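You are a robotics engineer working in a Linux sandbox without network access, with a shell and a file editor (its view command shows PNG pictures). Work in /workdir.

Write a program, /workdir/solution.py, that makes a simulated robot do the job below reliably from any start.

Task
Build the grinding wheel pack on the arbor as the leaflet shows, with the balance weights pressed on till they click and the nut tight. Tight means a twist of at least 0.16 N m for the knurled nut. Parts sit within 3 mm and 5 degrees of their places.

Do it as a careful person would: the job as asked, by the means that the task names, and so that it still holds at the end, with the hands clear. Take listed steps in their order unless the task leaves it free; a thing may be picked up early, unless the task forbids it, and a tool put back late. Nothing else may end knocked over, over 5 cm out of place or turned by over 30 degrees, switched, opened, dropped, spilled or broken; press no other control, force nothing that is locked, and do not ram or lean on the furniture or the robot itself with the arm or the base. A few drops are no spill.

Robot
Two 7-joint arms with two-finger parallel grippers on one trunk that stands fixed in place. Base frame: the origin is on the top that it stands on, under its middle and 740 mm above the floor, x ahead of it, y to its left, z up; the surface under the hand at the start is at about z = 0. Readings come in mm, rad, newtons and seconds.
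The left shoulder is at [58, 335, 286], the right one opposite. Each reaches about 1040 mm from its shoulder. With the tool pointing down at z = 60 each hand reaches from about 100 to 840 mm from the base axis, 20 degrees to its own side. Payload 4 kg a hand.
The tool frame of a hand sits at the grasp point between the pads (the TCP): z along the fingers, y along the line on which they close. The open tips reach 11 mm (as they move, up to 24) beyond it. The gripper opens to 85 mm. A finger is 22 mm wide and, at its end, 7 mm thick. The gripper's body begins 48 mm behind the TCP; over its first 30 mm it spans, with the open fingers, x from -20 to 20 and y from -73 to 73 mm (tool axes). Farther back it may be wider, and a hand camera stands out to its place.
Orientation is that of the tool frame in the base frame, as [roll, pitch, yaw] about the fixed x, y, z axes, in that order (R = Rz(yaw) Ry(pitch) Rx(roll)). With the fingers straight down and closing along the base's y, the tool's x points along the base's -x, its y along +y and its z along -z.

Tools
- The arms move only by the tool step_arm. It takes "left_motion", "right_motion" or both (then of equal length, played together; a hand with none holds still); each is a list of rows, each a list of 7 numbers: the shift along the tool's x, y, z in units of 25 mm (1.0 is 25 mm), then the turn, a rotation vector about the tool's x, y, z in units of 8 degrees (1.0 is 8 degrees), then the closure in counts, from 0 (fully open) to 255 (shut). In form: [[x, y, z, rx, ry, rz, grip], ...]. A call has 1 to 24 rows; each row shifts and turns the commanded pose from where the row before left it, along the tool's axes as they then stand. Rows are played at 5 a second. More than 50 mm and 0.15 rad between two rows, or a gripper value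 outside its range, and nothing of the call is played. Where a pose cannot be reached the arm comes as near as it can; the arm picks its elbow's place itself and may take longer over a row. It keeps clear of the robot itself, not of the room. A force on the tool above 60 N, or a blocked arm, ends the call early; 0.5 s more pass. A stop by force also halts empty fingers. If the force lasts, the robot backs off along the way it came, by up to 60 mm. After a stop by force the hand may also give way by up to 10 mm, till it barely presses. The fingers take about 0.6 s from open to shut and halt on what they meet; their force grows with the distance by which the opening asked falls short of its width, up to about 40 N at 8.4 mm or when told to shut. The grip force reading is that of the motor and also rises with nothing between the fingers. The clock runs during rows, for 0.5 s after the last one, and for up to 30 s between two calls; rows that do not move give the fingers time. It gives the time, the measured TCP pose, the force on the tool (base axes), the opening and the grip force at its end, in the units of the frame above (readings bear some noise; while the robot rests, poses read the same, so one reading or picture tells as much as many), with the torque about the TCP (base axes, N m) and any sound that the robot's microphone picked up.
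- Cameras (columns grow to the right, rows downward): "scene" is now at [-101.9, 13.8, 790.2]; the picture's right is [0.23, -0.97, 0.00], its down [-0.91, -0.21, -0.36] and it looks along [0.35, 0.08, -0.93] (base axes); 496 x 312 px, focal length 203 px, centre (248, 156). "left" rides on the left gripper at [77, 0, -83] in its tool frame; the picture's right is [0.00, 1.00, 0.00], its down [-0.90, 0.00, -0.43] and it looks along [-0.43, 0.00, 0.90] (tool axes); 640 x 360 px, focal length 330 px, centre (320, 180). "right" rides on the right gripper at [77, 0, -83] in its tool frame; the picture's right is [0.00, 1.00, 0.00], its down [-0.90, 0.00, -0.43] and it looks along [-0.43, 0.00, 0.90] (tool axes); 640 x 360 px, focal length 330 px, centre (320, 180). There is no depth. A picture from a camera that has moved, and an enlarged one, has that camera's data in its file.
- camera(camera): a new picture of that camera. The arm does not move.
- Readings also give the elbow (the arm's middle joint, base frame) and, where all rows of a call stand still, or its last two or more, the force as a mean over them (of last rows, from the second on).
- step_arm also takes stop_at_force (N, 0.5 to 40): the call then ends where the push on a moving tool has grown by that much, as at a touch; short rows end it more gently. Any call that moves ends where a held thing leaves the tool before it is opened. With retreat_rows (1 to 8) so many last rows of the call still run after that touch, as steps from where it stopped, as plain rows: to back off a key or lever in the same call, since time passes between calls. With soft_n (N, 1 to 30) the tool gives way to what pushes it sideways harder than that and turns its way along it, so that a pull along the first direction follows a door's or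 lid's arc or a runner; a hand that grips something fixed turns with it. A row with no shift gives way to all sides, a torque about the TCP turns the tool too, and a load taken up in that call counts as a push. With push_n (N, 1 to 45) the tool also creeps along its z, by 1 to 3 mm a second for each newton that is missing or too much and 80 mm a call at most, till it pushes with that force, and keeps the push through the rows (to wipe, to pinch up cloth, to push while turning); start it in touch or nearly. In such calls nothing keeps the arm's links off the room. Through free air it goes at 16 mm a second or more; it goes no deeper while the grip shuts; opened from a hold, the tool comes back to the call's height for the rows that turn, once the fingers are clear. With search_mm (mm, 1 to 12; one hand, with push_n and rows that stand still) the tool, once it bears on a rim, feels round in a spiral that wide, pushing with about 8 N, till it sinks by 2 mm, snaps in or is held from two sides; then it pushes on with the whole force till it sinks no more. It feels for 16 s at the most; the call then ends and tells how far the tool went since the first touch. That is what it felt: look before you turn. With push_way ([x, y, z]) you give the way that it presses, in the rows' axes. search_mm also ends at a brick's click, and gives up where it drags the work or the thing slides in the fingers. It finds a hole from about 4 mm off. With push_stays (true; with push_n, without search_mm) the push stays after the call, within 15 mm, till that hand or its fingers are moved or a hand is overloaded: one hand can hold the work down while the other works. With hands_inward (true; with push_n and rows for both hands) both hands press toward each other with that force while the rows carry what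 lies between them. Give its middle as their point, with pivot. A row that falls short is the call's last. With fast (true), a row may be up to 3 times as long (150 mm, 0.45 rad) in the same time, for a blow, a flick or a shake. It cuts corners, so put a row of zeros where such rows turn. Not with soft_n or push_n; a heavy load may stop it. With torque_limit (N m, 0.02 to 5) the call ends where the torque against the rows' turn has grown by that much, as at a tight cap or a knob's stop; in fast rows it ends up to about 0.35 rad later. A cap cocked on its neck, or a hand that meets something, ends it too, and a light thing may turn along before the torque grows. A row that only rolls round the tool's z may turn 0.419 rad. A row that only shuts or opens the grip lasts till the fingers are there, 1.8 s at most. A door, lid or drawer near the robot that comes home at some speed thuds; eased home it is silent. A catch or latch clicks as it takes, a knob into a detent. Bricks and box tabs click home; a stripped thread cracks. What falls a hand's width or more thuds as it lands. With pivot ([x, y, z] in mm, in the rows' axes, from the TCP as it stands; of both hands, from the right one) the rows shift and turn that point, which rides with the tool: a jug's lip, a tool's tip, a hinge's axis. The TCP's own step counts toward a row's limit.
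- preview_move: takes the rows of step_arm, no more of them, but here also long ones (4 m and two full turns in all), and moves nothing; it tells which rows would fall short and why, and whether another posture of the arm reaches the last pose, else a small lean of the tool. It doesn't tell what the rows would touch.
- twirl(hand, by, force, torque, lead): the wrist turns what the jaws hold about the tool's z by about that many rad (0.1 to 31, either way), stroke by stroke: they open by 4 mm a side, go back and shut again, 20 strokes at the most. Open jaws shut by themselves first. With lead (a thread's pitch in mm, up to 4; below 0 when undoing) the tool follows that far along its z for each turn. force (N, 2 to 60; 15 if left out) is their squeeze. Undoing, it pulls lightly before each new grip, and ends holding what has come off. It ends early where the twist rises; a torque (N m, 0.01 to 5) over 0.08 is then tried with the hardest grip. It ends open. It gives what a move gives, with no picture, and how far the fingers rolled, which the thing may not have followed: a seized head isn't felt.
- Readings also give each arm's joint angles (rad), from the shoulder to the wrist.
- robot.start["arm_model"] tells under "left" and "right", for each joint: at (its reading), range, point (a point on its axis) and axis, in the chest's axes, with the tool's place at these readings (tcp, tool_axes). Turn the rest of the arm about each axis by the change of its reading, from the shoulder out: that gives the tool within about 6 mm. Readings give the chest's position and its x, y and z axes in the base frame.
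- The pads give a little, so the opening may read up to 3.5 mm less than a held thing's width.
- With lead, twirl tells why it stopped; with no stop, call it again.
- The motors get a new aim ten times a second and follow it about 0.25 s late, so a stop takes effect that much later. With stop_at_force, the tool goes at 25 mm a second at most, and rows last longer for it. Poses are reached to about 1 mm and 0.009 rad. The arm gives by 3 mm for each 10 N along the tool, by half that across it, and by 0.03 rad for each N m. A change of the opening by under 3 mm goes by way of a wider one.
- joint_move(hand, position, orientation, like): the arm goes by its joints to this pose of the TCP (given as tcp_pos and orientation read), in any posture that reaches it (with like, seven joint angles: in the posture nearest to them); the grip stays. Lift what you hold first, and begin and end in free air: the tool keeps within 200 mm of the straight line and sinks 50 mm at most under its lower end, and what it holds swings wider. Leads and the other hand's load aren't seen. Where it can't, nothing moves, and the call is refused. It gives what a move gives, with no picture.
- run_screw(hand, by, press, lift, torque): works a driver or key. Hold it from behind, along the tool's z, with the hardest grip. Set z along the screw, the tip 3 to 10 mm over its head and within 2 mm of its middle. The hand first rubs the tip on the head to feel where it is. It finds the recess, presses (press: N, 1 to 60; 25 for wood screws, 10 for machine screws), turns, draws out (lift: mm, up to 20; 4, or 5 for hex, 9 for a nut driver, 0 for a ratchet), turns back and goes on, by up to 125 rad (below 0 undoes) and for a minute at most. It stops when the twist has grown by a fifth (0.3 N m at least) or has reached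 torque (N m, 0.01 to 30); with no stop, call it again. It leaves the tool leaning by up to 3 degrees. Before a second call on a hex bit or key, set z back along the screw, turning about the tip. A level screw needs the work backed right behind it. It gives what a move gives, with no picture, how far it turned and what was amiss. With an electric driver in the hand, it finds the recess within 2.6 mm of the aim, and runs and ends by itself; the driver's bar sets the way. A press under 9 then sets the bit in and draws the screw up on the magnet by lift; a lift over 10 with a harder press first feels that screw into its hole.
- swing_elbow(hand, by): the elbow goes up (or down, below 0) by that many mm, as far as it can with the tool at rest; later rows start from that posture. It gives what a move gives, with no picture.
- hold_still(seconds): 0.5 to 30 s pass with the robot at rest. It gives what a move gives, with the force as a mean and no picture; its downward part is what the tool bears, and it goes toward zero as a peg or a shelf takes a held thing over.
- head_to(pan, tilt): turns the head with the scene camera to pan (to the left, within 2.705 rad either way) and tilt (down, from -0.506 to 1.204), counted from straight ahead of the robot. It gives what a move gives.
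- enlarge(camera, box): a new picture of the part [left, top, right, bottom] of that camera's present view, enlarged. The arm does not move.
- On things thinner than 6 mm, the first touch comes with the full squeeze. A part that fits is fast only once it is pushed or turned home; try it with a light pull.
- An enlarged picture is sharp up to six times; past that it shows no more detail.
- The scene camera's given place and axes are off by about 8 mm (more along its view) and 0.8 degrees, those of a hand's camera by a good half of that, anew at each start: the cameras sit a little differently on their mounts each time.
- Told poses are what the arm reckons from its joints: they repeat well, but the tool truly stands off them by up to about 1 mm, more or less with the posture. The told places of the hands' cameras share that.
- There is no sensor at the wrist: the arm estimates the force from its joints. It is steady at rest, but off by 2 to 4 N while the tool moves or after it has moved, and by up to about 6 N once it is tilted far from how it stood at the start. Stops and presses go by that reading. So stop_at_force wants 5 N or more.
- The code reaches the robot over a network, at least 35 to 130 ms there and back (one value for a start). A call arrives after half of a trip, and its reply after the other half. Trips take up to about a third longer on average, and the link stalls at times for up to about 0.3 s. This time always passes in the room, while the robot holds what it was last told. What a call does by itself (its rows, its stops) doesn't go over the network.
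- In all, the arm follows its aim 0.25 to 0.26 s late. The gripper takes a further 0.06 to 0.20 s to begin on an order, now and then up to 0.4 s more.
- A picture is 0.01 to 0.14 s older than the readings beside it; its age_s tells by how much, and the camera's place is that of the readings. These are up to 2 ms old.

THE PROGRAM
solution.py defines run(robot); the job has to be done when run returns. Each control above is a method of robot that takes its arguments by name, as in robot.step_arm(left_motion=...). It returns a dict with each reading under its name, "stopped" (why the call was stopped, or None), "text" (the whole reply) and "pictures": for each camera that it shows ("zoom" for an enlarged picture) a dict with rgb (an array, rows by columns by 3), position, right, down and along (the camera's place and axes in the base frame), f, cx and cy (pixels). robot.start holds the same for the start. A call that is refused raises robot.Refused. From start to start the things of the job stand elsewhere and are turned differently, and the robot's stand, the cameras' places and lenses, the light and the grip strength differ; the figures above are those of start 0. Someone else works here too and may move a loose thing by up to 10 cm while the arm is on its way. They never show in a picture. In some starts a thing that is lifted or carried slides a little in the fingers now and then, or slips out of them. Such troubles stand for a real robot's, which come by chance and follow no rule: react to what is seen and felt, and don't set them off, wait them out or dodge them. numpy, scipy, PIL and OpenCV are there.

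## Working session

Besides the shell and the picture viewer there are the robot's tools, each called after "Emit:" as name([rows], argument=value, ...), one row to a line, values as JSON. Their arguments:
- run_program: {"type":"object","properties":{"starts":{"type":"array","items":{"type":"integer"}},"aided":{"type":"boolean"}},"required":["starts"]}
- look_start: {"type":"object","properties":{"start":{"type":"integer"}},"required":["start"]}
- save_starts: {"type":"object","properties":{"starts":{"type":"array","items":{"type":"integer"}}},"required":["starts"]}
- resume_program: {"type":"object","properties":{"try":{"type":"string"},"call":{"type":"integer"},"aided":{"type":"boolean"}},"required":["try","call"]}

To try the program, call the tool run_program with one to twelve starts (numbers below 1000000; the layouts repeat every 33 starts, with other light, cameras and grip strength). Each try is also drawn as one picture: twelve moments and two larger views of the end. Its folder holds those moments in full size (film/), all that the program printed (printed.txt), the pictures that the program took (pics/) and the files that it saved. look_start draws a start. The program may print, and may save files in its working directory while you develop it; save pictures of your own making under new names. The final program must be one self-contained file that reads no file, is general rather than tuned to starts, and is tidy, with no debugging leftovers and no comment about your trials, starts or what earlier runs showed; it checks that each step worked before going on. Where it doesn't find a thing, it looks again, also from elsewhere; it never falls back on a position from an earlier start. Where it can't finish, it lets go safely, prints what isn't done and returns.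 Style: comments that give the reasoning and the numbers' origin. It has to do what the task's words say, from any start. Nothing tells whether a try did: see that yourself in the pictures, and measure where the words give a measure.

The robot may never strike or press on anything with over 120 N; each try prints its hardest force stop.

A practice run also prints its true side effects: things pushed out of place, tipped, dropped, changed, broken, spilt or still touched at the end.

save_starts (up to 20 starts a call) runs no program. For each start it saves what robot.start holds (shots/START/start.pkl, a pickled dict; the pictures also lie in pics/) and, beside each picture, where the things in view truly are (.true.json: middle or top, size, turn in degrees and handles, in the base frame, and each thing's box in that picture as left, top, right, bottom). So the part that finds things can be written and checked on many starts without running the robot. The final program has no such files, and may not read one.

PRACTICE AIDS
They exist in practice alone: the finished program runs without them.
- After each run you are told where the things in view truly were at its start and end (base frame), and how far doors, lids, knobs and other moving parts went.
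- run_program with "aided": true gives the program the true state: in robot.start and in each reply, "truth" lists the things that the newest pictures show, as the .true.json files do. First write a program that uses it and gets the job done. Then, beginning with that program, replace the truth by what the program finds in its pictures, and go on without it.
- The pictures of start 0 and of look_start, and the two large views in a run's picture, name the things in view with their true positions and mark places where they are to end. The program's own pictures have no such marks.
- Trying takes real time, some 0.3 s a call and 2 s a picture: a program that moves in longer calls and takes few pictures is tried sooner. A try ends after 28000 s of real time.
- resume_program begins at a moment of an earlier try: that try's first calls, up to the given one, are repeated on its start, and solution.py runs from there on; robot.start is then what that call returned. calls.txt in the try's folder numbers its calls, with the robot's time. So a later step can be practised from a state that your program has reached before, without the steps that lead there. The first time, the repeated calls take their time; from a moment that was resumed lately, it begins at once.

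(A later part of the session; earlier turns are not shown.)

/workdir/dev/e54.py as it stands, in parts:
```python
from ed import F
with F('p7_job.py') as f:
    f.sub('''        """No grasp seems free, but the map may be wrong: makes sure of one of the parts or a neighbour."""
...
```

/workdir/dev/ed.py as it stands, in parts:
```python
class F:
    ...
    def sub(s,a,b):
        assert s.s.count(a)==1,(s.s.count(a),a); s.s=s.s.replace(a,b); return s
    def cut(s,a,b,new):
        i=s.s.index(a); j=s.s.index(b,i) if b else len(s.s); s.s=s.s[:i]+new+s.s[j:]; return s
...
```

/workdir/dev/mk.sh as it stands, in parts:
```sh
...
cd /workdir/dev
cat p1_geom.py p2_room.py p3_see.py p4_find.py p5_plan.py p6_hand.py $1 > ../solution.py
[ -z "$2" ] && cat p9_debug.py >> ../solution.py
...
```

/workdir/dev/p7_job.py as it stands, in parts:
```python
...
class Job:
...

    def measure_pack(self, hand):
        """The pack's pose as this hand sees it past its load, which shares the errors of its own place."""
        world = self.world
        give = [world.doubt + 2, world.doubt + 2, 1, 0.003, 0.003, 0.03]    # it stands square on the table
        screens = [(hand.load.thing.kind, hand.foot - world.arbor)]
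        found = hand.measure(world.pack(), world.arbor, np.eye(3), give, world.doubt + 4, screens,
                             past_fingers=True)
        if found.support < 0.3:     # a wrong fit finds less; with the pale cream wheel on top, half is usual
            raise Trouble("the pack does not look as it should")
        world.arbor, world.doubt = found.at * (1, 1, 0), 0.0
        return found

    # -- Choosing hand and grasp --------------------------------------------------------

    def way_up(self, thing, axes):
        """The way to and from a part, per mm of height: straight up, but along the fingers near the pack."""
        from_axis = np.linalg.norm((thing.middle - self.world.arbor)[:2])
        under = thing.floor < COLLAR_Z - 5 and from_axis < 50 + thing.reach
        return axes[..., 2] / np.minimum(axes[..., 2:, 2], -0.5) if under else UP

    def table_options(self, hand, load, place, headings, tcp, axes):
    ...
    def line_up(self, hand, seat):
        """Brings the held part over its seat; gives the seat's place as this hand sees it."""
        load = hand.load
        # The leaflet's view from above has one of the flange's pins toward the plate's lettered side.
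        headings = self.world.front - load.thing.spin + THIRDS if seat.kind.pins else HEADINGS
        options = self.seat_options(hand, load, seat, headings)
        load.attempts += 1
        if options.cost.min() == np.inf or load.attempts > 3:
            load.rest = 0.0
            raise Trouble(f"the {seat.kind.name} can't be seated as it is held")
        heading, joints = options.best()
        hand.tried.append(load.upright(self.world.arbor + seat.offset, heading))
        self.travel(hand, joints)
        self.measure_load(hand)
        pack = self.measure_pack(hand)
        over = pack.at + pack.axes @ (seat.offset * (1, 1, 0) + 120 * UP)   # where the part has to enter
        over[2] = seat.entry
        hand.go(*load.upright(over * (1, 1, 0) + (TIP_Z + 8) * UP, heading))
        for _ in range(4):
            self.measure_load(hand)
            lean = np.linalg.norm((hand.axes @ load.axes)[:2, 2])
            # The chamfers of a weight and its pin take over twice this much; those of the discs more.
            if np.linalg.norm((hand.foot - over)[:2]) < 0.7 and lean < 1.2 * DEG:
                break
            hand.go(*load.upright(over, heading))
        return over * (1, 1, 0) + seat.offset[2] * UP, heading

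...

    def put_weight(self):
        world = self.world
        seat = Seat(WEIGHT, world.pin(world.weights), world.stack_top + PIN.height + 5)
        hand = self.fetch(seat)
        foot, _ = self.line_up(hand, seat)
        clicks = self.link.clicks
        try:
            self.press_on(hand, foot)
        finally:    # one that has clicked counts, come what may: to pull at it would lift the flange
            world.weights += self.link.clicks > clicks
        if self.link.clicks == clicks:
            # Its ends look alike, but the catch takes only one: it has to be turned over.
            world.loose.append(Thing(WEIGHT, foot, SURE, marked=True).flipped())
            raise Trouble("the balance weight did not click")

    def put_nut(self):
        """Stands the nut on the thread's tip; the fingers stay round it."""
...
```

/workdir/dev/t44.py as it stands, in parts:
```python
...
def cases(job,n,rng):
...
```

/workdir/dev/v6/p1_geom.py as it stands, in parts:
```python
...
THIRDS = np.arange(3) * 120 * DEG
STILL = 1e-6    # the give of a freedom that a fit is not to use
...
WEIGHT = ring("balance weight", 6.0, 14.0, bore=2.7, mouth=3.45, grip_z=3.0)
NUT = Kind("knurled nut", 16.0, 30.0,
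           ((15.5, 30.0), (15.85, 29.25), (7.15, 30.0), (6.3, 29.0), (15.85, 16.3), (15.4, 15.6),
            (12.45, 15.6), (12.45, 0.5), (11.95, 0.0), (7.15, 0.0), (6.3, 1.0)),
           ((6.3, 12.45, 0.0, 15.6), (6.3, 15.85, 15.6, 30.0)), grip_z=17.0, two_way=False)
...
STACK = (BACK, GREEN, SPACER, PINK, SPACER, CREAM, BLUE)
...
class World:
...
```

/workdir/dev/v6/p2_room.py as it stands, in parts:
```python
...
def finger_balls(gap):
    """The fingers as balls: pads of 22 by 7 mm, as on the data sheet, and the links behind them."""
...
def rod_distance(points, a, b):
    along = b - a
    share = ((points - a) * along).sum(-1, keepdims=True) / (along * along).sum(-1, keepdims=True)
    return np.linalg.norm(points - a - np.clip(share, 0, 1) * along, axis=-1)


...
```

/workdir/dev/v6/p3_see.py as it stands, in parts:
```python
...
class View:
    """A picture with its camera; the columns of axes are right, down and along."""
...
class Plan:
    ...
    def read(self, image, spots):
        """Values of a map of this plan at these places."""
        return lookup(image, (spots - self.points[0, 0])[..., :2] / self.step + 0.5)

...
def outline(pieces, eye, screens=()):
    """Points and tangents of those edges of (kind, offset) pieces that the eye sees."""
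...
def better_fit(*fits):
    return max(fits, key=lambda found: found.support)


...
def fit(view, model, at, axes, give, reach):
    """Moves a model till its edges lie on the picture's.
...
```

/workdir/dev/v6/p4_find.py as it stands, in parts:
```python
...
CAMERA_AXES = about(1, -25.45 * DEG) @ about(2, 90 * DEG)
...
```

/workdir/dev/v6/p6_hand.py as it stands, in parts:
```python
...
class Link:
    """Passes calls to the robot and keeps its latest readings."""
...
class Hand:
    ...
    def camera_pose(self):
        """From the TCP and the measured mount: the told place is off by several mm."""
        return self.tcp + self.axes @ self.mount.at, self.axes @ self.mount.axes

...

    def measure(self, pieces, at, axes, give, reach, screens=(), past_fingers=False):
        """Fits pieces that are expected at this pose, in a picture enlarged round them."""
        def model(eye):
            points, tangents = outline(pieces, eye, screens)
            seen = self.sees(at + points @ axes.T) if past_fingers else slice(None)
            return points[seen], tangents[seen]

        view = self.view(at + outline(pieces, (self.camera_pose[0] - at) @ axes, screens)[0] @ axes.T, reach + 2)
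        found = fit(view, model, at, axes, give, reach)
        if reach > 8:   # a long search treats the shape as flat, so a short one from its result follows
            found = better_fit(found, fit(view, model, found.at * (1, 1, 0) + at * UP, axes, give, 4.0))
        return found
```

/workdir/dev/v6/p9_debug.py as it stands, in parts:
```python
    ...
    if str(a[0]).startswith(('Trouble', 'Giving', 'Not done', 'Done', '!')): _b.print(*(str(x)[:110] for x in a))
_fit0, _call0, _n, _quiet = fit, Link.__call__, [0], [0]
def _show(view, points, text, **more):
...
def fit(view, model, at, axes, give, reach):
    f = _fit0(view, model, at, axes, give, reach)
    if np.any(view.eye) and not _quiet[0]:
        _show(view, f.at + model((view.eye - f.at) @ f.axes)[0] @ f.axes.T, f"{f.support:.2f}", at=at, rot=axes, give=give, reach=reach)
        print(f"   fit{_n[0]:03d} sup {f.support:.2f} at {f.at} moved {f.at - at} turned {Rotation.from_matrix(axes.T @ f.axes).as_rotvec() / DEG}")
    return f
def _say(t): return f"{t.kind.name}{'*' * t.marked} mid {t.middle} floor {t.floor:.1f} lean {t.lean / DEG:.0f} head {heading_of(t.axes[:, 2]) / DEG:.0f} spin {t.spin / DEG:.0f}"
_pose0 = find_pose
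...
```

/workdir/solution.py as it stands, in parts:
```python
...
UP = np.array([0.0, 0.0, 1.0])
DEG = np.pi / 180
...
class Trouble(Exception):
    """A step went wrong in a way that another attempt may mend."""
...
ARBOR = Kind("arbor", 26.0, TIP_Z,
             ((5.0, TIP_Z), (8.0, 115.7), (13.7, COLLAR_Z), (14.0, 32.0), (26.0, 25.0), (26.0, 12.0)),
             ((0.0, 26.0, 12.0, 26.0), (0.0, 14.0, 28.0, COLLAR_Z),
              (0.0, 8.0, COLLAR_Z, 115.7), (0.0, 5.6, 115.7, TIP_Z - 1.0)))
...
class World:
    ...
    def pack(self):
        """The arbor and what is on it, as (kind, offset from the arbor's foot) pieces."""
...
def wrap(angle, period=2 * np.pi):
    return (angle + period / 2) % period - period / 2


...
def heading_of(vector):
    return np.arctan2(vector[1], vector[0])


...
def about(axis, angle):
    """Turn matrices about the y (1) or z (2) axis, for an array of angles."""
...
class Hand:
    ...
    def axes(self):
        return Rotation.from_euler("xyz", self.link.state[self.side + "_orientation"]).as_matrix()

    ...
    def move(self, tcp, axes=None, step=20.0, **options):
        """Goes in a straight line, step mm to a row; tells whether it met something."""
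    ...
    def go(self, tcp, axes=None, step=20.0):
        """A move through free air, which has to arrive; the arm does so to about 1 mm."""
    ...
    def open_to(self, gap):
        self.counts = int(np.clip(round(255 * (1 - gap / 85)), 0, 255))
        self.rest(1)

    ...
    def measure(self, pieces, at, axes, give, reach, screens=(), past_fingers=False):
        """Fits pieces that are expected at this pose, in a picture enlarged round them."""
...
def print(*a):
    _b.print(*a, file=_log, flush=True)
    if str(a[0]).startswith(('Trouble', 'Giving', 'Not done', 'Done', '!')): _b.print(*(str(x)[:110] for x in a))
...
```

```bash
cd /workdir; python3 dev/t41.py 'runs/040*' 2>&1 | cut -c1-200; n=$(grep -n "stopped short" runs/040_start201/log.txt | cut -d: -f1); sed -n "$((n-16)),$((n+22))p" runs/040_start201/log.txt | cut -c1-200
```

```text
runs/040_start200 front err -0.1 0: -0.0(0.77) 1: -0.0(0.95) 2: -0.5(0.65) 3: -0.5(0.92)
runs/040_start201 front err 0.0 0: -0.2(0.62) 1: -1.3(0.89) 2: -0.9(0.63) 3: -0.6(0.87)
runs/040_start202 front err 0.2 0: 0.0(0.86) 1: -0.6(0.61) 2: -0.4(0.65) 3: -0.1(0.87)
runs/040_start203 front err 0.1 0: 0.5(0.68) 1: 0.3(0.88) 2: 0.8(0.56) 3: 2.3(0.88)
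runs/040_start204 front err 0.1 0: 0.0(0.94) 1: -0.3(0.92) 2: -0.3(0.66) 3: 0.3(0.89)
runs/040_start205 front err 0.2 0: 0.2(0.70) 1: 0.2(0.93) 2: 0.3(0.89) 3: 0.8(0.91)
runs/040_start206 front err 0.0 0: 0.3(0.73) 1: 0.1(0.68) 2: -0.3(0.53) 2: 2.9(0.95) 3: 1.1(0.71)
runs/040_start207 front err -0.1 0: 0.1(0.95) 1: -0.4(0.53) 2: 0.7(0.47) 3: -0.0(0.92)
runs/040_start208 front err 0.0 0: -0.7(0.58) 1: -0.2(0.92) 2: 0.1(0.90) 3: -0.2(0.92)
runs/040_start209 front err 0.1 0: 0.0(0.75) 1: -0.3(0.91) 2: -0.9(0.48) 3: -0.7(0.92)
runs/040_start210 front err 0.0 0: -0.0(0.84) 1: 0.4(0.84) 2: 0.5(0.45) 3: 0.8(0.79)
runs/040_start211 front err 0.0 0: -0.2(0.77) 1: -0.8(0.91) 2: 0.3(0.66) 3: 0.1(0.90)
[-0.7 -0.6 -0.5 -0.2 -0.1 -0.   0.1  0.3  0.8  0.8  1.1  2.3] 0.8345449302495371
   pose016 sup 0.99 n 222 green wheel mid [569.59  91.49   6.5 ] floor 0.0 lean 0 head 0 spin 0 from [569.57  91.5    6.5 ] reach 4
   plan left green wheel mid [569.59  91.49   6.5 ] floor 0.0 lean 0 head 0 spin 0 tilt 45 cost 2.1 phi 0 rest None gap 58.3 14.0 ready
  #57 75.2 step_arm l  [564.4, 91.1, 49.4] F[1.1, -1.4, -0.8] T0.09 gap 72.9/0.0  
  #58 77.0 step_arm l {'stop_at_force': 8} [563.4, 91.8, 22.7] F[0.7, -1.1, 0.4] T-0.01 gap 72.9/0.1  
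   fit017 sup 0.99 at [568.81  91.48   6.21] moved [-0.78 -0.01 -0.29] turned [ 0.01 -0.04  0.  ]
  #60 78.7 step_arm l  [563.5, 91.7, 22.8] F[1.4, -1.0, 1.0] T-0.04 gap 57.5/43.6  
  #61 80.1 step_arm l  [563.3, 91.0, 92.8] F[0.7, -1.9, -2.2] T-0.1 gap 57.5/44.4  
   fit018 sup 0.96 at [568.96  90.87  69.65] moved [ 0.35  0.08 -0.37] turned [ 0.04 -0.88  0.  ]
  #63 82.1 joint_move l  [462.4, 53.0, 128.9] F[1.6, -1.2, -1.0] T-0.04 gap 57.5/43.4  dq 0.01
  #64 83.7 joint_move l  [428.7, 9.3, 169.5] F[0.9, -1.6, -1.4] T-0.04 gap 57.5/43.5  dq 0.01
   fit019 sup 0.97 at [433.26   6.54 146.22] moved [ 0.05 -0.07 -0.42] turned [-0.15 -0.33 -0.  ]
   fit020 sup 0.57 at [480.65 -20.82   1.  ] moved [-0.7  -0.01  1.  ] turned [-0.02 -0.04 -0.18]
  #67 85.5 step_arm l  [476.5, -17.8, 162.0] F[0.9, -1.7, -2.9] T0.0 gap 57.5/44.1  
   fit021 sup 0.96 at [481.01 -20.41 138.63] moved [ 0.02  0.   -0.49] turned [ 0.09 -0.05  0.  ]
  #69 87.9 step_arm l {'stop_at_force': 10} [475.9, -18.3, 137.7] F[0.9, -0.7, -0.5] T-0.15 gap 57.5/44.5 {'stopped': 'row 2 (left hand): force'} 
  #70 89.2 step_arm l {'stop_at_force': 15} [476.9, -18.3, 137.3] F[-0.4, -2.2, -0.5] T0.01 gap 57.5/43.1 {'stopped': 'row 1 (left hand): force'} 
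Trouble: the green wheel stopped short of its place.
  #71 91.1 step_arm l  [476.5, -18.1, 196.4] F[0.4, -1.2, -1.4] T-0.15 gap 57.5/43.3  
  #72 92.8 joint_move l  [443.3, 18.4, 197.6] F[0.8, -2.4, -0.8] T0.04 gap 57.5/44.3  dq 0.07
  #73 94.5 joint_move l  [428.5, 9.6, 168.3] F[0.8, -2.5, -1.5] T0.14 gap 57.5/43.9  dq 0.03
   fit022 sup 0.96 at [431.97   7.42 145.44] moved [-0.95  0.52  0.02] turned [-0.12  6.05  0.  ]
   fit023 sup 0.76 at [480.31 -20.43  -0.02] moved [-0.34  0.38 -0.02] turned [-0.15 -0.39 -0.07]
  #76 96.2 step_arm l  [473.8, -17.7, 162.8] F[-0.8, -1.6, -0.9] T0.14 gap 57.5/43.5  
   fit024 sup 0.98 at [479.32 -20.87 140.52] moved [-0.02  0.05  0.1 ] turned [ 0.1   0.18 -0.  ]
  #78 97.2 step_arm l  [473.6, -16.0, 159.1] F[0.2, -3.8, -1.2] T0.35 gap 57.5/44.3  
   fit025 sup 0.97 at [479.27 -19.31 136.9 ] moved [-0.02  0.03  0.12] turned [ 0.08  0.02 -0.  ]
  #80 98.2 step_arm l  [474.4, -17.3, 159.3] F[0.3, -2.3, -1.6] T0.09 gap 57.5/44.5  
   fit026 sup 0.98 at [479.88 -20.59 137.05] moved [-0.01  0.01  0.13] turned [ 0.01  0.05 -0.  ]
  #82 100.6 step_arm l {'stop_at_force': 10} [474.7, -17.2, 136.4] F[-0.3, -2.0, 0.9] T-0.01 gap 57.5/43.4 {'stopped': 'row 2 (left hand): force'} 
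  #83 104.4 step_arm l {'stop_at_force': 15} [473.8, -17.1, 72.6] F[1.2, -1.6, 2.4] T0.08 gap 57.5/43.5 {'stopped': 'row 4 (left hand): force'} 
  #84 105.4 step_arm l  [473.8, -17.1, 72.5] F[1.2, -2.8, -0.9] T0.09 gap 72.4/0.1  
  #85 107.4 step_arm l  [474.0, -17.3, 184.3] F[0.6, -2.7, 0.2] T0.04 gap 72.4/0.2  
   fit027 sup 0.89 at [480.35 -20.51  50.61] moved [ 0.85 -0.4  -0.39] turned [-0.44 -0.65  0.  ]
Next: put on the spacer ring.
   plan left spacer ring mid [ 612.67 -250.26    4.5 ] floor 0.0 lean 0 head 0 spin 0 tilt 35 cost 5.2 phi 315 rest None gap 36.0 14.0 
  #87 111.1 joint_move l  [584.3, -222.7, 99.5] F[0.3, -2.0, 0.2] T0.01 gap 72.4/0.0  dq 0.02
  #88 112.4 step_arm l  [585.2, -222.2, 99.8] F[-0.1, -1.1, -0.7] T0.0 gap 50.5/0.1  
   pose028 sup 0.66 n 101 spacer ring mid [ 612.61 -249.51    7.  ] floor -0.0 lean 8 head 118 spin 2 from [ 612.67 -250.26    4.5 ] reach 13
   pose029 sup 0.89 n 95 spacer ring mid [ 612.56 -249.26    4.5 ] floor 0.0 lean 0 head 0 spin 120 from [ 612.61 -249.51    7.  ] reach 4
```

```bash
cd /workdir; cat > dev/e55.py <<'E'
from ed import F
with F('p7_job.py') as f:
    f.sub('''    def put_weight(self):
''','''    def true_up(self, hand, load):
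        """The flange turns freely on the shaft: if it has, it is turned back by the newest weight."""
        world, pin = self.world, self.world.pin(self.world.weights - 1)
        for _ in range(3):
            hand.open_to(load.opening)
            found = hand.measure(world.pack()[-4:], world.arbor, np.eye(3), [2, 2, 2, 0.003, 0.003, 0.1], 5,
                                 [(ARBOR, np.zeros(3))], past_fingers=True)
            if abs(heading_of(found.axes[:, 0])) < 2.5 * DEG or found.support < 0.5:    # the task allows 5
                return
            if not hand.move(found.at + found.axes @ pin - hand.axes @ load.at, stop_at_force=8):
                hand.open_to(load.gap - 9)
                hand.move(hand.tcp + (pin - found.axes @ pin) * (1, 1, 0))
                hand.open_to(load.opening)
            hand.go(hand.tcp + 40 * UP)

    def put_weight(self):
''')
    f.sub('''        foot, _ = self.line_up(hand, seat)
        clicks = self.link.clicks
''','''        foot, _ = self.line_up(hand, seat)
        clicks, load = self.link.clicks, hand.load
''')
    f.sub('''            raise Trouble("the balance weight did not click")
''','''            raise Trouble("the balance weight did not click")
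        self.true_up(hand, load)
''')
E
cd dev; PYTHONPATH=. python3 e55.py; cd ..; dev/mk.sh p7_job.py; cat >> solution.py <<'E'

_tu0 = Job.true_up
_tk = [0]
def _tu(self, hand, load):
    w = self.world; pin = w.pin(w.weights - 1); _tk[0] += 1
    ang = (6, -4, -7)[(_tk[0] + int(abs(self.link.robot.start['left_tcp_pos'][0]))) % 3] * DEG
    hand.open_to(load.opening)
    hand.move(w.arbor + pin - hand.axes @ load.at, stop_at_force=8)
    hand.open_to(load.gap - 9)
    hand.move(hand.tcp + (about(2, ang) @ pin - pin))
    hand.open_to(load.opening)
    hand.go(hand.tcp + 40 * UP)
    print('!turned', round(ang / DEG))
    _tu0(self, hand, load)
Job.true_up = _tu
E
sed -n '/^def outline/,/^def /p' dev/p3_see.py | head -50; sed -n '/^def fit(/,/^def /p' dev/p3_see.py
```

```text
def outline(pieces, eye, screens=()):
    """Points and tangents of those edges of (kind, offset) pieces that the eye sees."""
    points, tangents = [], []
    for kind, offset in pieces:
        for radius, z in kind.edges:
            angles = np.linspace(0, 2 * np.pi, int(np.clip(4 * radius, 24, 72)), endpoint=False)
            points.append(offset + radius * level(angles) + z * UP)
            tangents.append(level(angles + np.pi / 2))
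        x, y, _ = eye - offset
        for (_, radius, low, high), side in product(kind.solids, (-1, 1)):
            if np.hypot(x, y) > radius + 15:
                heights = np.arange(low + 1.5, high - 0.5, 1.5)[:, None]
                grazed = level(np.arctan2(y, x) + side * np.arccos(radius / np.hypot(x, y)))
                points.append(offset + radius * grazed + heights * UP)
                tangents.append(np.ones_like(heights) * UP)
    points, tangents = np.vstack(points), np.vstack(tangents)
    rays = eye - points
    flat, rise = rays[:, :2], np.where(abs(rays[:, 2]) < 1e-6, 1e-6, rays[:, 2])
    hidden, skin = np.zeros(len(points), bool), 0.2     # the skin keeps a solid from hiding its own rim
    for kind, offset in [*pieces, *screens]:
        start = points - offset
        nearest = -(start[:, :2] * flat).sum(1) / (flat * flat).sum(1).clip(1e-6)
        for inner, outer, low, high in kind.solids:
            # The stretch of each ray that lies at the solid's height, and its radii there.
            enter, leave = np.sort((np.array([[low + skin], [high - skin]]) - start[:, 2]) / rise, 0).clip(0, 1)
            radii = [np.linalg.norm(start[:, :2] + flat * t[:, None], axis=1)
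                     for t in (nearest.clip(enter, leave), enter, leave)]
            hidden |= (leave > enter) & (radii[0] < outer - skin) & (np.maximum(*radii[1:]) > inner + skin)
    return points[~hidden], tangents[~hidden]


@dataclass
class Fit:
    at: np.ndarray
    axes: np.ndarray
    support: float      # share of the model's edges that the picture shows within a pixel
    length: float = 0.0     # of the model's edges in view, in no set unit

    @property
    def score(self):
        """Compares different models; the fewer edges one has, the more easily it fits by chance."""
        return self.support * self.length ** 0.25


def better_fit(*fits):
def fit(view, model, at, axes, give, reach):
    """Moves a model till its edges lie on the picture's.

    model(eye) gives edge points and tangents in the model's own frame; give is how far
    it may well be shifted and turned along its axes, reach how far to search across.
    """
    log, give, change = log_colour(view.rgb, 30), np.array(give, float), np.zeros(6)
    per_mm = view.f / np.linalg.norm(at + axes @ model((view.eye - at) @ axes)[0].mean(0) - view.eye)

    def pose(change):
        return at + axes @ (change * give)[:3], axes @ turn((change * give)[3:])

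    def draw(change, points):
        origin, rot = pose(change)
        return view.project(origin + points @ rot.T)

    # Coarse to fine, from pixels of some 0.4 mm, about a chamfer's width, down to the picture's own.
    shrink = max(1, round(0.4 * per_mm))
    for stage, width in enumerate((2.0 * shrink, 1.5 * shrink, shrink, 0.7 * shrink + 0.3, 1.0, 0.8, 0.8)):
        origin, rot = pose(change)
        points, tangents = model((view.eye - origin) @ rot)
        inside = view.margin(draw(change, points)) > 3
        if inside.sum() < 20:
            return Fit(at, axes, 0.0)
        points, tangents = points[inside], tangents[inside]
        pixels = draw(change, points)
        normals = unit(draw(change, points + 0.01 * tangents) - pixels)[:, ::-1] * (1, -1)
        slopes = np.stack([((draw(change + 1e-3 * e, points) - pixels) * normals).sum(1) / 1e-3
                           for e in np.eye(6)], 1)
        # Circles seen edge-on crowd into a line; points within 1.2 mm of each other share one vote.
        shares = 1 / cKDTree(pixels).query_ball_point(pixels, 1.2 * per_mm, return_length=True)
        expected = np.zeros(len(points))
        if stage == 0:
            expected = normals @ best_shift(log, pixels, normals, shares, reach * per_mm, shrink)
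        offsets, sure = edge_offsets(log, pixels, normals, expected, width)
        # Neighbouring points share their errors, so each counts as if twice as unsure.
        weighted = slopes.T * sure / (2 * width) ** 2
        change = change + np.linalg.solve(weighted @ slopes + np.eye(6), weighted @ offsets - change)
    return Fit(*pose(change), np.average((sure > 0.6) & (abs(offsets) < 1.0), weights=shares), shares.sum())
```

Emit:
run_program(starts=[202,209,207,208])

```text
start 202: the program ran to its end; ended at 567 s after 335 calls; force stops 0; side effects: none; picture: runs/041_start202/film.png
truly, at the start (base frame, mm): back flange middle [212.0, 35.0, 5.0], turned -122.0 degrees; abrasive wheel middle [131.0, -163.0, 7.0], turned -123.0 degrees; spacer ring middle [238.0, 139.0, 5.0], turned -67.0 degrees; abrasive wheel middle [269.0, 302.0, 7.0], turned -113.0 degrees; spacer ring middle [356.0, -182.0, 5.0], turned -84.0 degrees; abrasive wheel middle [382.0, -65.0, 7.0], turned 172.0 degrees; balance flange middle [258.0, -321.0, 9.0], turned 30.0 degrees; balance weight middle [296.0, 63.0, 7.0], turned -120.0 degrees; balance weight middle [380.0, -131.0, 7.0], turned 154.0 degrees; knurled nut middle [165.0, 250.0, 15.0], turned -74.0 degrees; leaflet middle [539.0, -39.0, 133.0], turned -93.0 degrees
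truly, at the end (base frame, mm): abrasive wheel middle [280.0, -80.0, 58.0], turned -108.0 degrees; abrasive wheel middle [280.0, -80.0, 80.0], turned -98.0 degrees; abrasive wheel middle [280.0, -80.0, 102.0], turned 155.0 degrees; balance flange middle [280.0, -80.0, 117.0], turned 24.0 degrees; balance weight middle [293.0, -62.0, 125.0], turned -128.0 degrees; balance weight middle [257.0, -78.0, 125.0], turned 122.0 degrees; balance weight middle [289.0, -101.0, 125.0], turned -161.0 degrees; knurled nut middle [280.0, -80.0, 134.0], turned -54.0 degrees
!turned 6
!turned -4
!turned -7
Done: the pack is built and its nut is tight.

start 209: the program ran to its end; ended at 559 s after 329 calls; force stops 0; side effects: none; picture: runs/041_start209/film.png
truly, at the start (base frame, mm): back flange middle [236.0, -119.0, 5.0], turned -58.0 degrees; abrasive wheel middle [569.0, -145.0, 7.0], turned -173.0 degrees; spacer ring middle [299.0, -39.0, 5.0], turned 145.0 degrees; abrasive wheel middle [86.0, -169.0, 7.0], turned -140.0 degrees; spacer ring middle [574.0, 61.0, 5.0], turned 0.0 degrees; abrasive wheel middle [437.0, -146.0, 7.0], turned 132.0 degrees; balance flange middle [773.0, -136.0, 9.0], turned -74.0 degrees; balance weight middle [652.0, 47.0, 7.0], turned 51.0 degrees; balance weight middle [508.0, 77.0, 7.0], turned -135.0 degrees; balance weight middle [532.0, 122.0, 7.0], turned -110.0 degrees; knurled nut middle [359.0, -25.0, 15.0], turned 3.0 degrees; leaflet middle [428.0, 290.0, 133.0], turned 8.0 degrees
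truly, at the end (base frame, mm): back flange middle [480.0, -20.0, 47.0], turned -12.0 degrees; abrasive wheel middle [480.0, -19.0, 58.0], turned -143.0 degrees; abrasive wheel middle [480.0, -20.0, 80.0], turned 10.0 degrees; abrasive wheel middle [480.0, -20.0, 102.0], turned 131.0 degrees; balance flange middle [480.0, -20.0, 117.0], turned -124.0 degrees; balance weight middle [500.0, -10.0, 125.0], turned 91.0 degrees; balance weight middle [478.0, -42.0, 125.0], turned 165.0 degrees; balance weight middle [461.0, -7.0, 125.0], turned 173.0 degrees; knurled nut middle [480.0, -20.0, 134.0], turned 55.0 degrees
!turned 6
!turned -4
!turned -7
Done: the pack is built and its nut is tight.

start 207: the program ran to its end; ended at 578 s after 345 calls; force stops 0; side effects: none; picture: runs/041_start207/film.png
truly, at the start (base frame, mm): back flange middle [134.0, -266.0, 5.0], turned -174.0 degrees; abrasive wheel middle [270.0, -18.0, 7.0], turned -42.0 degrees; spacer ring middle [183.0, 2.0, 5.0], turned 25.0 degrees; abrasive wheel middle [383.0, -102.0, 7.0], turned -52.0 degrees; spacer ring middle [178.0, -92.0, 5.0], turned -178.0 degrees; abrasive wheel middle [90.0, -62.0, 7.0], turned -173.0 degrees; balance flange middle [409.0, -199.0, 9.0], turned 177.0 degrees; knurled nut middle [261.0, 109.0, 15.0], turned 22.0 degrees; leaflet middle [572.0, -45.0, 133.0], turned -88.0 degrees
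truly, at the end (base frame, mm): abrasive wheel middle [280.0, -130.0, 58.0], turned -12.0 degrees; abrasive wheel middle [280.0, -130.0, 80.0], turned -37.0 degrees; abrasive wheel middle [280.0, -130.0, 102.0], turned -94.0 degrees; balance flange middle [280.0, -130.0, 117.0], turned 154.0 degrees; balance weight middle [293.0, -149.0, 125.0], turned -151.0 degrees; balance weight middle [290.0, -109.0, 125.0], turned 124.0 degrees; balance weight middle [258.0, -131.0, 125.0], turned -48.0 degrees; knurled nut middle [280.0, -130.0, 134.0], turned 14.0 degrees
Trouble: the pink wheel is not between the fingers.
!turned -4
!turned -7
Trouble: the balance weight missed its pin.
!turned 6
Done: the pack is built and its nut is tight.

start 208: the program ran to its end; ended at 582 s after 342 calls; force stops 0; side effects: none; picture: runs/041_start208/film.png
truly, at the start (base frame, mm): back flange middle [703.0, -39.0, 5.0], turned -121.0 degrees; abrasive wheel middle [746.0, -187.0, 7.0], turned -116.0 degrees; spacer ring middle [207.0, -32.0, 5.0], turned -161.0 degrees; abrasive wheel middle [558.0, -206.0, 7.0], turned 41.0 degrees; spacer ring middle [751.0, 56.0, 5.0], turned 10.0 degrees; abrasive wheel middle [442.0, -255.0, 7.0], turned 17.0 degrees; balance flange middle [955.0, -1.0, 9.0], turned 90.0 degrees; balance weight middle [401.0, 80.0, 7.0], turned -66.0 degrees; balance weight middle [476.0, 30.0, 7.0], turned 55.0 degrees; balance weight middle [493.0, 117.0, 7.0], turned 106.0 degrees; knurled nut middle [459.0, -43.0, 15.0], turned -118.0 degrees; leaflet middle [566.0, 285.0, 133.0], turned 11.0 degrees
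truly, at the end (base frame, mm): back flange middle [580.0, -20.0, 47.0], turned 179.0 degrees; abrasive wheel middle [580.0, -20.0, 58.0], turned -91.0 degrees; spacer ring middle [580.0, -20.0, 91.0], turned 94.0 degrees; abrasive wheel middle [580.0, -20.0, 80.0], turned 70.0 degrees; abrasive wheel middle [580.0, -20.0, 102.0], turned 90.0 degrees; balance flange middle [580.0, -20.0, 117.0], turned 116.0 degrees; balance weight middle [600.0, -10.0, 125.0], turned -103.0 degrees; balance weight middle [578.0, -42.0, 125.0], turned 73.0 degrees; balance weight middle [561.0, -7.0, 125.0], turned 30.0 degrees; knurled nut middle [580.0, -20.0, 134.0], turned -141.0 degrees
Trouble: the green wheel is not between the fingers.
!turned 6
!turned -4
!turned -7
Done: the pack is built and its nut is tight.
```

```bash
cd /workdir; for s in 202 209 207 208; do echo "== $s"; awk '/^!turned/{p=1} /^Next|^Trouble/{p=0} p' runs/041_start$s/log.txt | grep -E "turned" | cut -c1-120; done; awk '/^!turned -7/{p=1} /^Next|^Trouble/{p=0} p' runs/041_start202/log.txt | cut -c1-170
```

```text
== 202
!turned 6
   fit069 sup 0.71 at [280.67 -78.27  -0.38] moved [-0.27  0.3  -0.38] turned [ 0.05 -0.03  2.96]
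   fit070 sup 0.86 at [281.24 -78.77  -0.59] moved [ 0.3  -0.2  -0.59] turned [0.03 0.07 3.17]
   fit071 sup 0.86 at [281.37 -78.57  -0.71] moved [ 0.43 -0.01 -0.71] turned [0.1  0.01 1.14]
!turned -4
   fit079 sup 0.56 at [281.   -78.46   0.06] moved [0.39 0.84 0.06] turned [ 0.21  0.16 -1.15]
!turned -7
   fit088 sup 0.55 at [281.84 -79.27  -1.18] moved [ 1.05 -1.07 -1.18] turned [-0.03  0.06 -0.8 ]
== 209
!turned 6
   fit078 sup 0.92 at [479.72 -20.13  -0.17] moved [-0.42  0.55 -0.17] turned [ 0.03 -0.16  2.84]
   fit079 sup 0.93 at [480.   -20.37  -0.17] moved [-0.15  0.3  -0.17] turned [ 0.06 -0.15  0.81]
!turned -4
   fit088 sup 0.94 at [479.83 -19.73   0.03] moved [-0.24  0.09  0.03] turned [-0.05 -0.02 -1.4 ]
!turned -7
   fit096 sup 0.52 at [479.84 -19.1    0.29] moved [-1.21  0.21  0.29] turned [ 0.08 -0.13 -1.18]
== 207
!turned -4
   fit078 sup 0.94 at [ 280.65 -129.58    0.05] moved [ 0.21 -0.27  0.05] turned [ 0.04  0.03 -0.92]
!turned -7
   fit086 sup 0.56 at [ 281.4  -129.54    0.51] moved [0.33 0.31 0.51] turned [-0.17 -0.1  -0.61]
!turned 6
   fit099 sup 0.70 at [ 279.36 -129.43    0.49] moved [-0.12 -0.19  0.49] turned [-0.1   0.2   1.91]
== 208
!turned 6
   fit078 sup 0.76 at [578.68 -20.86  -0.51] moved [-0.37 -0.16 -0.51] turned [-0.21 -0.12  2.06]
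!turned -4
   fit087 sup 0.91 at [579.37 -20.52  -0.34] moved [-0.5   0.21 -0.34] turned [-0.07 -0.03 -3.26]
   fit088 sup 0.97 at [579.37 -21.23  -0.28] moved [-0.5  -0.49 -0.28] turned [-0.02 -0.04 -1.95]
!turned -7
   fit096 sup 0.59 at [578.45 -20.65   0.37] moved [-0.9  -0.69  0.37] turned [-0.19  0.18 -1.38]
!turned -7
  #281 323.4 step_arm l  [289.4, -96.9, 186.9] F[-1.0, 0.0, 0.0] T-0.09 gap 26.0/0.2  
   fit088 sup 0.55 at [281.84 -79.27  -1.18] moved [ 1.05 -1.07 -1.18] turned [-0.03  0.06 -0.8 ]
```

```bash
cd /workdir; sed -n '/^def better_fit/,/^def /p' dev/p3_see.py | head -5; cat > dev/t47.py <<'E'
import sys, re, pickle, glob, os, time
exec(open('/workdir/dev/tl.py').read())
def load(d, n):
    p = pickle.load(open(f'{d}/fit{n:03d}.pkl','rb'))
    return View(p['rgb'].astype(np.float32), p['eye'], p['axes'], p['f'], p['centre']), p
for d in sorted(sum((glob.glob(a) for a in sys.argv[1:]), [])):
    lines = open(d+'/log.txt').read().split('\n')
    front = float(re.search(r'front (\S+)', [l for l in lines if l.startswith('   world')][0]).group(1))*DEG
    k=-1; tcp=gap=last=None; out=[]; J=None; cases=[]
    for l in lines:
        if l.startswith(('Next: put','Next: press','Next: tight')): k+=1
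        m = re.match(r'  #\d+ \S+ \S+ [lr] .*?\[(\S+), (\S+), (\S+)\] F.* gap ([0-9.]+)/', l)
        if m: tcp=np.array([float(x) for x in m.groups()[:3]]); gap=float(m.group(4))
        m = re.match(r'   fit(\d+) sup (\S+) at \[\s*(.*?)\s*\]', l)
        if not m or k<7 or k>10: continue
        at = np.array([float(x) for x in m.group(3).split()]); n=int(m.group(1))
        if at[2]>100: last=at
        if abs(at[2])>3: continue
        v,p = load(d,n)
        if 'give' not in p or p['give'][5] not in (0.03,0.1): continue
        tu = p['give'][5]==0.1
        cases.append((k,tu,v,p,tcp,gap,[] if tu else [(WEIGHT if k<10 else NUT, last-p['at'])]))
    def run(c,j,mode,spins):
        k,tu,v,p,tcp,gap,screens=c
        w = World(arbor=p['at'], front=front, built=list(STACK), pin_angle=front+THIRDS[j], weights=k-7+tu)
        pieces=w.pack()[:1]+w.pack()[5:]
        if mode=='top': pieces,screens=pieces[-4:],screens+pieces[:1]
        axes = v.axes @ CAMERA_AXES.T
        balls = finger_balls(gap); mid = tcp + balls[:,:3]@axes.T
        def model(eye):
            pts,tan = outline(pieces, eye, screens)
            seen = (rod_distance(mid[:,None], v.eye, p['at']+pts) > balls[:,3:]).all(0)
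            return pts[seen], tan[seen]
        return [fit(v, model, p['at'], about(2,s*DEG), [2,2,1,.003,.003,.1], 4) for s in spins]
    c=[c for c in cases if c[0]-7+c[1] in (1,2)]
    J=max(range(3),key=lambda j:sum(run(x,j,'top',[0])[0].support for x in c[:2]))
    for mode in ('all','top'):
        s=''
        for c in cases:
            fs=run(c,J,mode,[0,-3.5,3.5,-7,7]); b=better_fit(*fs)
            a=heading_of(b.axes[:,0])/DEG
            other=max([f.support for f in fs if abs(heading_of(f.axes[:,0])/DEG-a)>1.5],default=0)
            s+=' %s%d:%.1f(%d/%d)'%('t' if c[1] else 'p',c[0]-7+c[1],a,100*b.support,100*other)
        print(d[5:],mode,s,flush=True)
E
python3 dev/t47.py 'runs/041*' 'runs/040_start20[367]' 'runs/039_start160'
```

```text
def better_fit(*fits):
    return max(fits, key=lambda found: found.support)


def best_shift(log, pixels, normals, shares, reach, shrink):
039_start160 all  p0:0.2(86/74) p0:3.2(83/82) p0:-7.4(78/78) p0:-7.7(83/70) p1:-3.7(79/61) p2:-3.4(80/59) p3:-1.4(80/52)
039_start160 top  p0:0.1(82/70) p0:-7.3(85/79) p0:-7.4(86/84) p0:-7.7(83/70) p1:-3.7(84/62) p2:-3.3(82/59) p3:-1.4(83/54)
040_start203 all  p0:0.5(85/80) p1:0.2(88/65) p2:1.0(89/72) p3:2.2(86/64)
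040_start203 top  p0:0.5(86/77) p1:0.2(88/66) p2:1.0(89/68) p3:2.1(88/63)
040_start206 all  p0:0.2(93/86) p1:-0.0(92/74) p2:0.1(94/77) p2:2.8(92/68) p3:4.2(93/68)
040_start206 top  p0:0.2(98/91) p1:-0.0(90/72) p2:0.0(95/75) p2:2.9(95/71) p3:4.3(94/74)
040_start207 all  p0:0.2(90/79) p1:0.0(85/78) p2:-0.9(81/78) p3:0.1(90/70)
040_start207 top  p0:0.2(95/82) p1:0.1(89/82) p2:-0.9(85/85) p3:0.1(92/63)
041_start202 all  p0:-0.0(81/69) t1:5.0(75/66) t1:3.2(77/64) t1:1.1(80/72) p1:1.2(74/68) t2:-3.9(82/62) p2:-4.0(81/69) t3:-5.7(80/69) p3:-5.7(82/62)
041_start202 top  p0:-0.0(85/71) t1:5.0(83/71) t1:3.2(85/67) t1:1.1(86/76) p1:1.2(81/74) t2:-3.9(83/62) p2:-4.0(84/65) t3:-5.7(85/56) p3:-5.6(83/58)
041_start207 all  p0:-0.0(92/80) t1:-0.9(87/72) p1:-0.3(81/77) t2:-5.8(84/56) p2:-5.6(83/79) p2:0.1(90/86) t3:3.9(85/63) p3:3.8(90/73)
041_start207 top  p0:-0.0(93/80) t1:-0.9(94/71) p1:-0.4(86/81) t2:-5.8(89/58) p2:-5.8(88/86) p2:-0.1(91/86) t3:3.9(89/68) p3:3.8(91/61)
041_start208 all  p0:0.3(84/81) t1:3.5(81/75) p1:3.5(86/70) t2:-3.5(89/61) t2:-1.9(88/67) p2:-2.0(89/69) t3:-4.2(88/59) p3:-4.4(90/65)
041_start208 top  p0:-0.0(87/68) t1:3.5(86/76) p1:3.4(89/65) t2:-3.4(94/61) t2:-1.9(96/66) p2:-2.0(90/62) t3:-4.2(92/59) p3:-4.5(92/69)
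041_start209 all  p0:0.0(91/81) t1:2.7(91/85) t1:0.8(88/85) p1:0.4(65/63) t2:-1.0(73/61) p2:-2.5(65/63) t3:-4.2(83/62) p3:-4.2(90/64)
041_start209 top  p0:0.1(94/83) t1:2.9(94/84) t1:0.8(94/85) p1:0.4(68/65) t2:-1.0(77/62) p2:-2.0(62/62) t3:-4.2(85/59) p3:-4.2(92/63)
```

```bash
cd /workdir; python3 - <<'E'
s=open('dev/t47.py').read()
s=s[:s.index("    def run(c,j,mode,spins):")]+'''    def run(c,j,mode,spins,at=None,give=[2,2,1,.003,.003,.1],reach=4):
        k,tu,v,p,tcp,gap,screens=c
        w = World(arbor=p['at'], front=front, built=list(STACK), pin_angle=front+THIRDS[j], weights=k-7+tu)
        pieces=w.pack(); at=p['at'] if at is None else at
        if mode=='top': pieces,screens=pieces[-4:],screens+pieces[:1]
        if mode=='pins': pieces,screens=pieces[-3:],screens+pieces[:-3]
        axes = v.axes @ CAMERA_AXES.T
        balls = finger_balls(gap); mid = tcp + balls[:,:3]@axes.T
        def model(eye):
            pts,tan = outline(pieces, eye, screens)
            seen = (rod_distance(mid[:,None], v.eye, at+pts) > balls[:,3:]).all(0)
            return pts[seen], tan[seen]
        return [fit(v, model, at, about(2,s*DEG), give, reach) for s in spins], w
    c=[c for c in cases if c[0]-7+c[1] in (1,2)]
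    J=max(range(3),key=lambda j:sum(run(x,j,'top',[0])[0][0].support for x in c[:2]))
    s=''
    for c in cases:
        (f0,),w=run(c,J,'all',[0],give=[2,2,1,.003,.003,.03])
        at=f0.at+f0.axes@(120*UP)-120*UP
        fs,_=run(c,J,'pins',[0,-3,3,-6,6,-9,9],at,[.5,.5,.5,STILL,STILL,.1],1.0); b=better_fit(*fs)
        a=heading_of(b.axes[:,0])/DEG
        other=max([f.support for f in fs if abs(heading_of(f.axes[:,0])/DEG-a)>1.5],default=0)
        pin=w.pin(min(w.weights,2))
        dd=np.linalg.norm((b.at+b.axes@pin-f0.at-f0.axes@pin)[:2])
        s+=' %s%d:%.1f(%d/%d) %.1f'%('t' if c[1] else 'p',c[0]-7+c[1],a,100*b.support,100*other,dd)
    print(d[5:].replace('start',''),s,flush=True)
'''
open('dev/t48.py','w').write(s)
E
python3 dev/t48.py 'runs/041*' 'runs/040*' 'runs/039_start160' 'runs/037_start12[0-5]' 2>&1 | cut -c1-230
```

```text
037_120  p0:0.1(84/19) 0.1 p1:0.6(82/75) 0.2 p2:0.3(83/58) 0.1 p3:1.0(80/55) 0.0
037_123  p0:-0.1(98/48) 0.1 p1:-0.0(93/75) 0.3 p2:0.3(96/23) 0.1 p3:-0.4(87/55) 0.1
037_124  p0:-0.3(94/51) 0.1 p1:0.2(96/63) 0.1 p2:0.6(94/73) 0.3 p3:0.2(86/58) 0.1
037_125  p0:-0.3(80/42) 0.1 p1:0.0(78/61) 0.0 p2:-0.2(84/53) 0.1 p2:2.7(100/22) 0.9 p2:2.5(98/18) 0.9 p3:2.7(80/52) 0.1
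039_160  p0:0.4(91/30) 0.0 p0:-7.0(98/18) 3.1 p0:-7.1(100/24) 3.1 p0:-7.8(99/33) 2.7 p1:-3.7(81/66) 0.5 p2:-3.4(82/49) 1.2 p3:-1.4(84/55) 0.2
040_200  p0:-0.1(100/61) 0.1 p1:0.1(97/79) 0.2 p2:-0.4(88/73) 0.2 p3:-0.4(94/67) 0.2
040_201  p0:-0.6(98/23) 0.1 p1:-1.2(89/70) 0.1 p2:-0.9(84/78) 0.2 p3:-0.7(88/52) 0.2
040_202  p0:-0.2(97/53) 0.1 p1:-0.8(94/55) 0.1 p2:-0.8(84/70) 0.1 p3:-0.3(85/56) 0.1
040_203  p0:0.6(95/66) 0.0 p1:0.2(93/76) 0.1 p2:0.9(88/58) 0.2 p3:2.2(87/55) 0.1
040_204  p0:-0.1(99/56) 0.1 p1:-0.5(89/71) 0.3 p2:-0.4(90/71) 0.1 p3:0.3(87/54) 0.1
040_205  p0:-0.3(100/22) 0.1 p1:0.1(95/76) 0.0 p2:0.1(88/61) 0.1 p3:0.6(91/68) 0.2
040_206  p0:0.2(100/69) 0.1 p1:0.0(89/51) 0.1 p2:0.0(100/58) 0.1 p2:2.9(94/61) 0.4 p3:4.2(95/64) 1.3
040_207  p0:0.2(99/55) 0.1 p1:0.1(96/84) 0.1 p2:-0.4(100/60) 0.2 p3:0.1(92/52) 0.1
040_208  p0:0.1(100/18) 0.2 p1:-0.2(95/80) 0.1 p2:0.1(90/64) 0.1 p3:-0.2(91/60) 0.2
040_209  p0:-0.1(100/48) 0.1 p1:-0.4(95/79) 0.1 p2:-2.1(100/16) 0.8 p3:-0.8(92/61) 0.1
040_210  p0:0.0(85/39) 0.1 p1:0.3(84/72) 0.2 p2:1.2(61/46) 0.2 p3:0.9(71/45) 0.1
040_211  p0:-0.3(99/70) 0.1 p1:-0.8(93/71) 0.0 p2:0.5(89/53) 0.0 p3:0.1(91/56) 0.1
041_202  p0:-0.0(97/49) 0.0 t1:5.0(86/66) 1.6 t1:3.2(83/45) 0.7 t1:1.1(84/67) 0.1 p1:1.2(86/51) 0.2 t2:-4.0(81/67) 1.1 p2:-4.0(82/51) 1.0 t3:-5.6(86/67) 2.5 p3:-5.7(79/53) 2.4
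041_207  p0:-0.0(99/58) 0.1 t1:-0.9(97/75) 0.0 p1:-0.6(97/83) 0.1 t2:-5.9(93/63) 2.2 p2:-5.2(100/74) 2.1 p2:0.0(100/68) 0.1 t3:3.9(90/64) 1.8 p3:3.9(92/66) 1.6
041_208  p0:0.2(100/18) 0.1 t1:3.5(86/66) 0.8 p1:3.4(94/76) 0.7 t2:-3.4(94/58) 0.1 t2:-1.9(94/64) 0.0 p2:-2.0(93/60) 0.0 t3:-4.2(92/57) 1.3 p3:-4.4(92/62) 2.1
041_209  p0:0.1(100/67) 0.1 t1:2.7(85/76) 0.5 t1:1.8(91/82) 0.7 p1:1.5(37/27) 0.7 t2:-0.7(58/58) 0.1 p2:0.3(25/23) 0.3 t3:-4.1(85/57) 1.2 p3:-4.2(92/54) 1.6
```

```bash
cd /workdir; cat > dev/e56.py <<'E'
from ed import F
with F('p6_hand.py') as f:
    f.sub('''    def measure(self, pieces, at, axes, give, reach, screens=(), past_fingers=False):
        """Fits pieces that are expected at this pose, in a picture enlarged round them."""
''','''    def measure(self, pieces, at, axes, give, reach, screens=(), past_fingers=False, spins=(0.0,)):
        """Fits pieces that are expected at this pose, or spun about its z, in a picture enlarged round them."""
''')
    f.sub('''        view = self.view(at + outline(pieces, (self.camera_pose[0] - at) @ axes, screens)[0] @ axes.T, reach + 2)
        found = fit(view, model, at, axes, give, reach)
''','''        starts, edges = axes @ about(2, spins), outline(pieces, (self.camera_pose[0] - at) @ axes, screens)[0]
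        view = self.view(at + edges @ np.swapaxes(starts, 1, 2), reach + 2)
        found = better_fit(*(fit(view, model, at, start, give, reach) for start in starts))
''')
with F('p7_job.py') as f:
    f.sub('''        screens = [(hand.load.thing.kind, hand.foot - world.arbor)]
        found = hand.measure(world.pack(), world.arbor, np.eye(3), give, world.doubt + 4, screens,
                             past_fingers=True)
''','''        pieces = world.pack()
        screens = [(hand.load.thing.kind, hand.foot - world.arbor)] if hand.load else []
        found = hand.measure(pieces, world.arbor, np.eye(3), give, world.doubt + 4, screens, past_fingers=True)
''')
    f.sub('''        world.arbor, world.doubt = found.at * (1, 1, 0), 0.0
        return found
''','''        world.arbor, world.doubt = found.at * (1, 1, 0), 0.0
        if by_pins:
            # The balance flange turns freely on the shaft, and one fit reaches only some 2 degrees round.
            foot = found.at + (found.axes[:, 2] - UP) * world.stack_top
            pins = hand.measure(pieces[-3:], foot, np.eye(3), [0.5, 0.5, 0.5, STILL, STILL, 0.1], 1,
                                pieces[:-3] + screens, past_fingers=True, spins=np.arange(-15, 16, 3) * DEG)
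            if pins.support > 0.6:      # with all of them 3 degrees off, a fit finds about that much
                world.pin_angle += heading_of(pins.axes[:, 0])
                return pins
        return found
''')
    f.sub('''    def measure_pack(self, hand):
''','''    def measure_pack(self, hand, by_pins):
''')
    f.sub('''        pack = self.measure_pack(hand)
''','''        pack = self.measure_pack(hand, by_pins=seat.kind is WEIGHT)
''')
    f.cut('''    def true_up(self, hand, load):''','''    def put_weight(self):''','''    def true_up(self, hand, load):
        """If pressing has turned the flange from its heading, turns it back by the newest weight."""
        world = self.world
        for _ in range(3):
            hand.open_to(load.opening)
            pack = self.measure_pack(hand, by_pins=True)
            error, pin = wrap(world.pin_angle - world.front, THIRDS[1]), world.pin(world.weights - 1)
            if abs(error) < 2.5 * DEG:      # half of what the task allows
                return
            if not hand.move(pack.at + pin - hand.axes @ load.at, stop_at_force=8):
                hand.open_to(load.gap - 9)
                hand.move(hand.tcp + about(2, -error) @ pin - pin)
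                hand.open_to(load.opening)
            hand.go(hand.tcp + 40 * UP)

''')
E
cd dev; PYTHONPATH=. python3 e56.py; cd ..; python3 - <<'E'
s=open('/workdir/dev/p9_debug.py').read()
s=s.replace("    if np.any(view.eye) and not _quiet[0]:\n","    if reach == 1 and give[5] == 0.1:\n        _sp.append(f)\n        if len(_sp) < 11: return f\n        last, f = f, better_fit(*_sp); _sp.clear()\n    else: last = f\n    if np.any(view.eye) and not _quiet[0]:\n").replace("turned {Rotation.from_matrix(axes.T @ f.axes).as_rotvec() / DEG}\")\n    return f\n","turned {Rotation.from_matrix((np.eye(3) if reach == 1 else axes.T) @ f.axes).as_rotvec() / DEG}{' pins' * (reach == 1)}\")\n    return last\n").replace("_fit0, _call0, _n, _quiet = fit, Link.__call__, [0], [0]","_fit0, _call0, _n, _quiet, _sp = fit, Link.__call__, [0], [0], []")
open('/workdir/dev/p9_debug.py','w').write(s)
E
cat > dev/turn.py <<'E'

_tu0 = Job.true_up
_tk = [0]
def _tu(self, hand, load):
    w = self.world; pin = w.pin(w.weights - 1); _tk[0] += 1
    ang = (7, -5, -11)[(_tk[0] + int(abs(self.link.robot.start['left_tcp_pos'][0]))) % 3] * DEG
    if w.weights == 1: _tu0(self, hand, load)
    hand.open_to(load.opening)
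    hand.move(w.arbor + pin - hand.axes @ load.at, stop_at_force=8)
    hand.open_to(load.gap - 9)
    hand.move(hand.tcp + (about(2, ang) @ pin - pin))
    hand.open_to(load.opening)
    hand.go(hand.tcp + 40 * UP)
    print('!turned', round(ang / DEG))
    if w.weights > 1: _tu0(self, hand, load)
Job.true_up = _tu
E
dev/mk.sh p7_job.py; cat dev/turn.py >> solution.py; grep -n "_sp" dev/p9_debug.py | cut -c1-120
```

```text
12:_fit0, _call0, _n, _quiet, _sp = fit, Link.__call__, [0], [0], []
24:        _sp.append(f)
25:        if len(_sp) < 11: return f
26:        last, f = f, better_fit(*_sp); _sp.clear()
```

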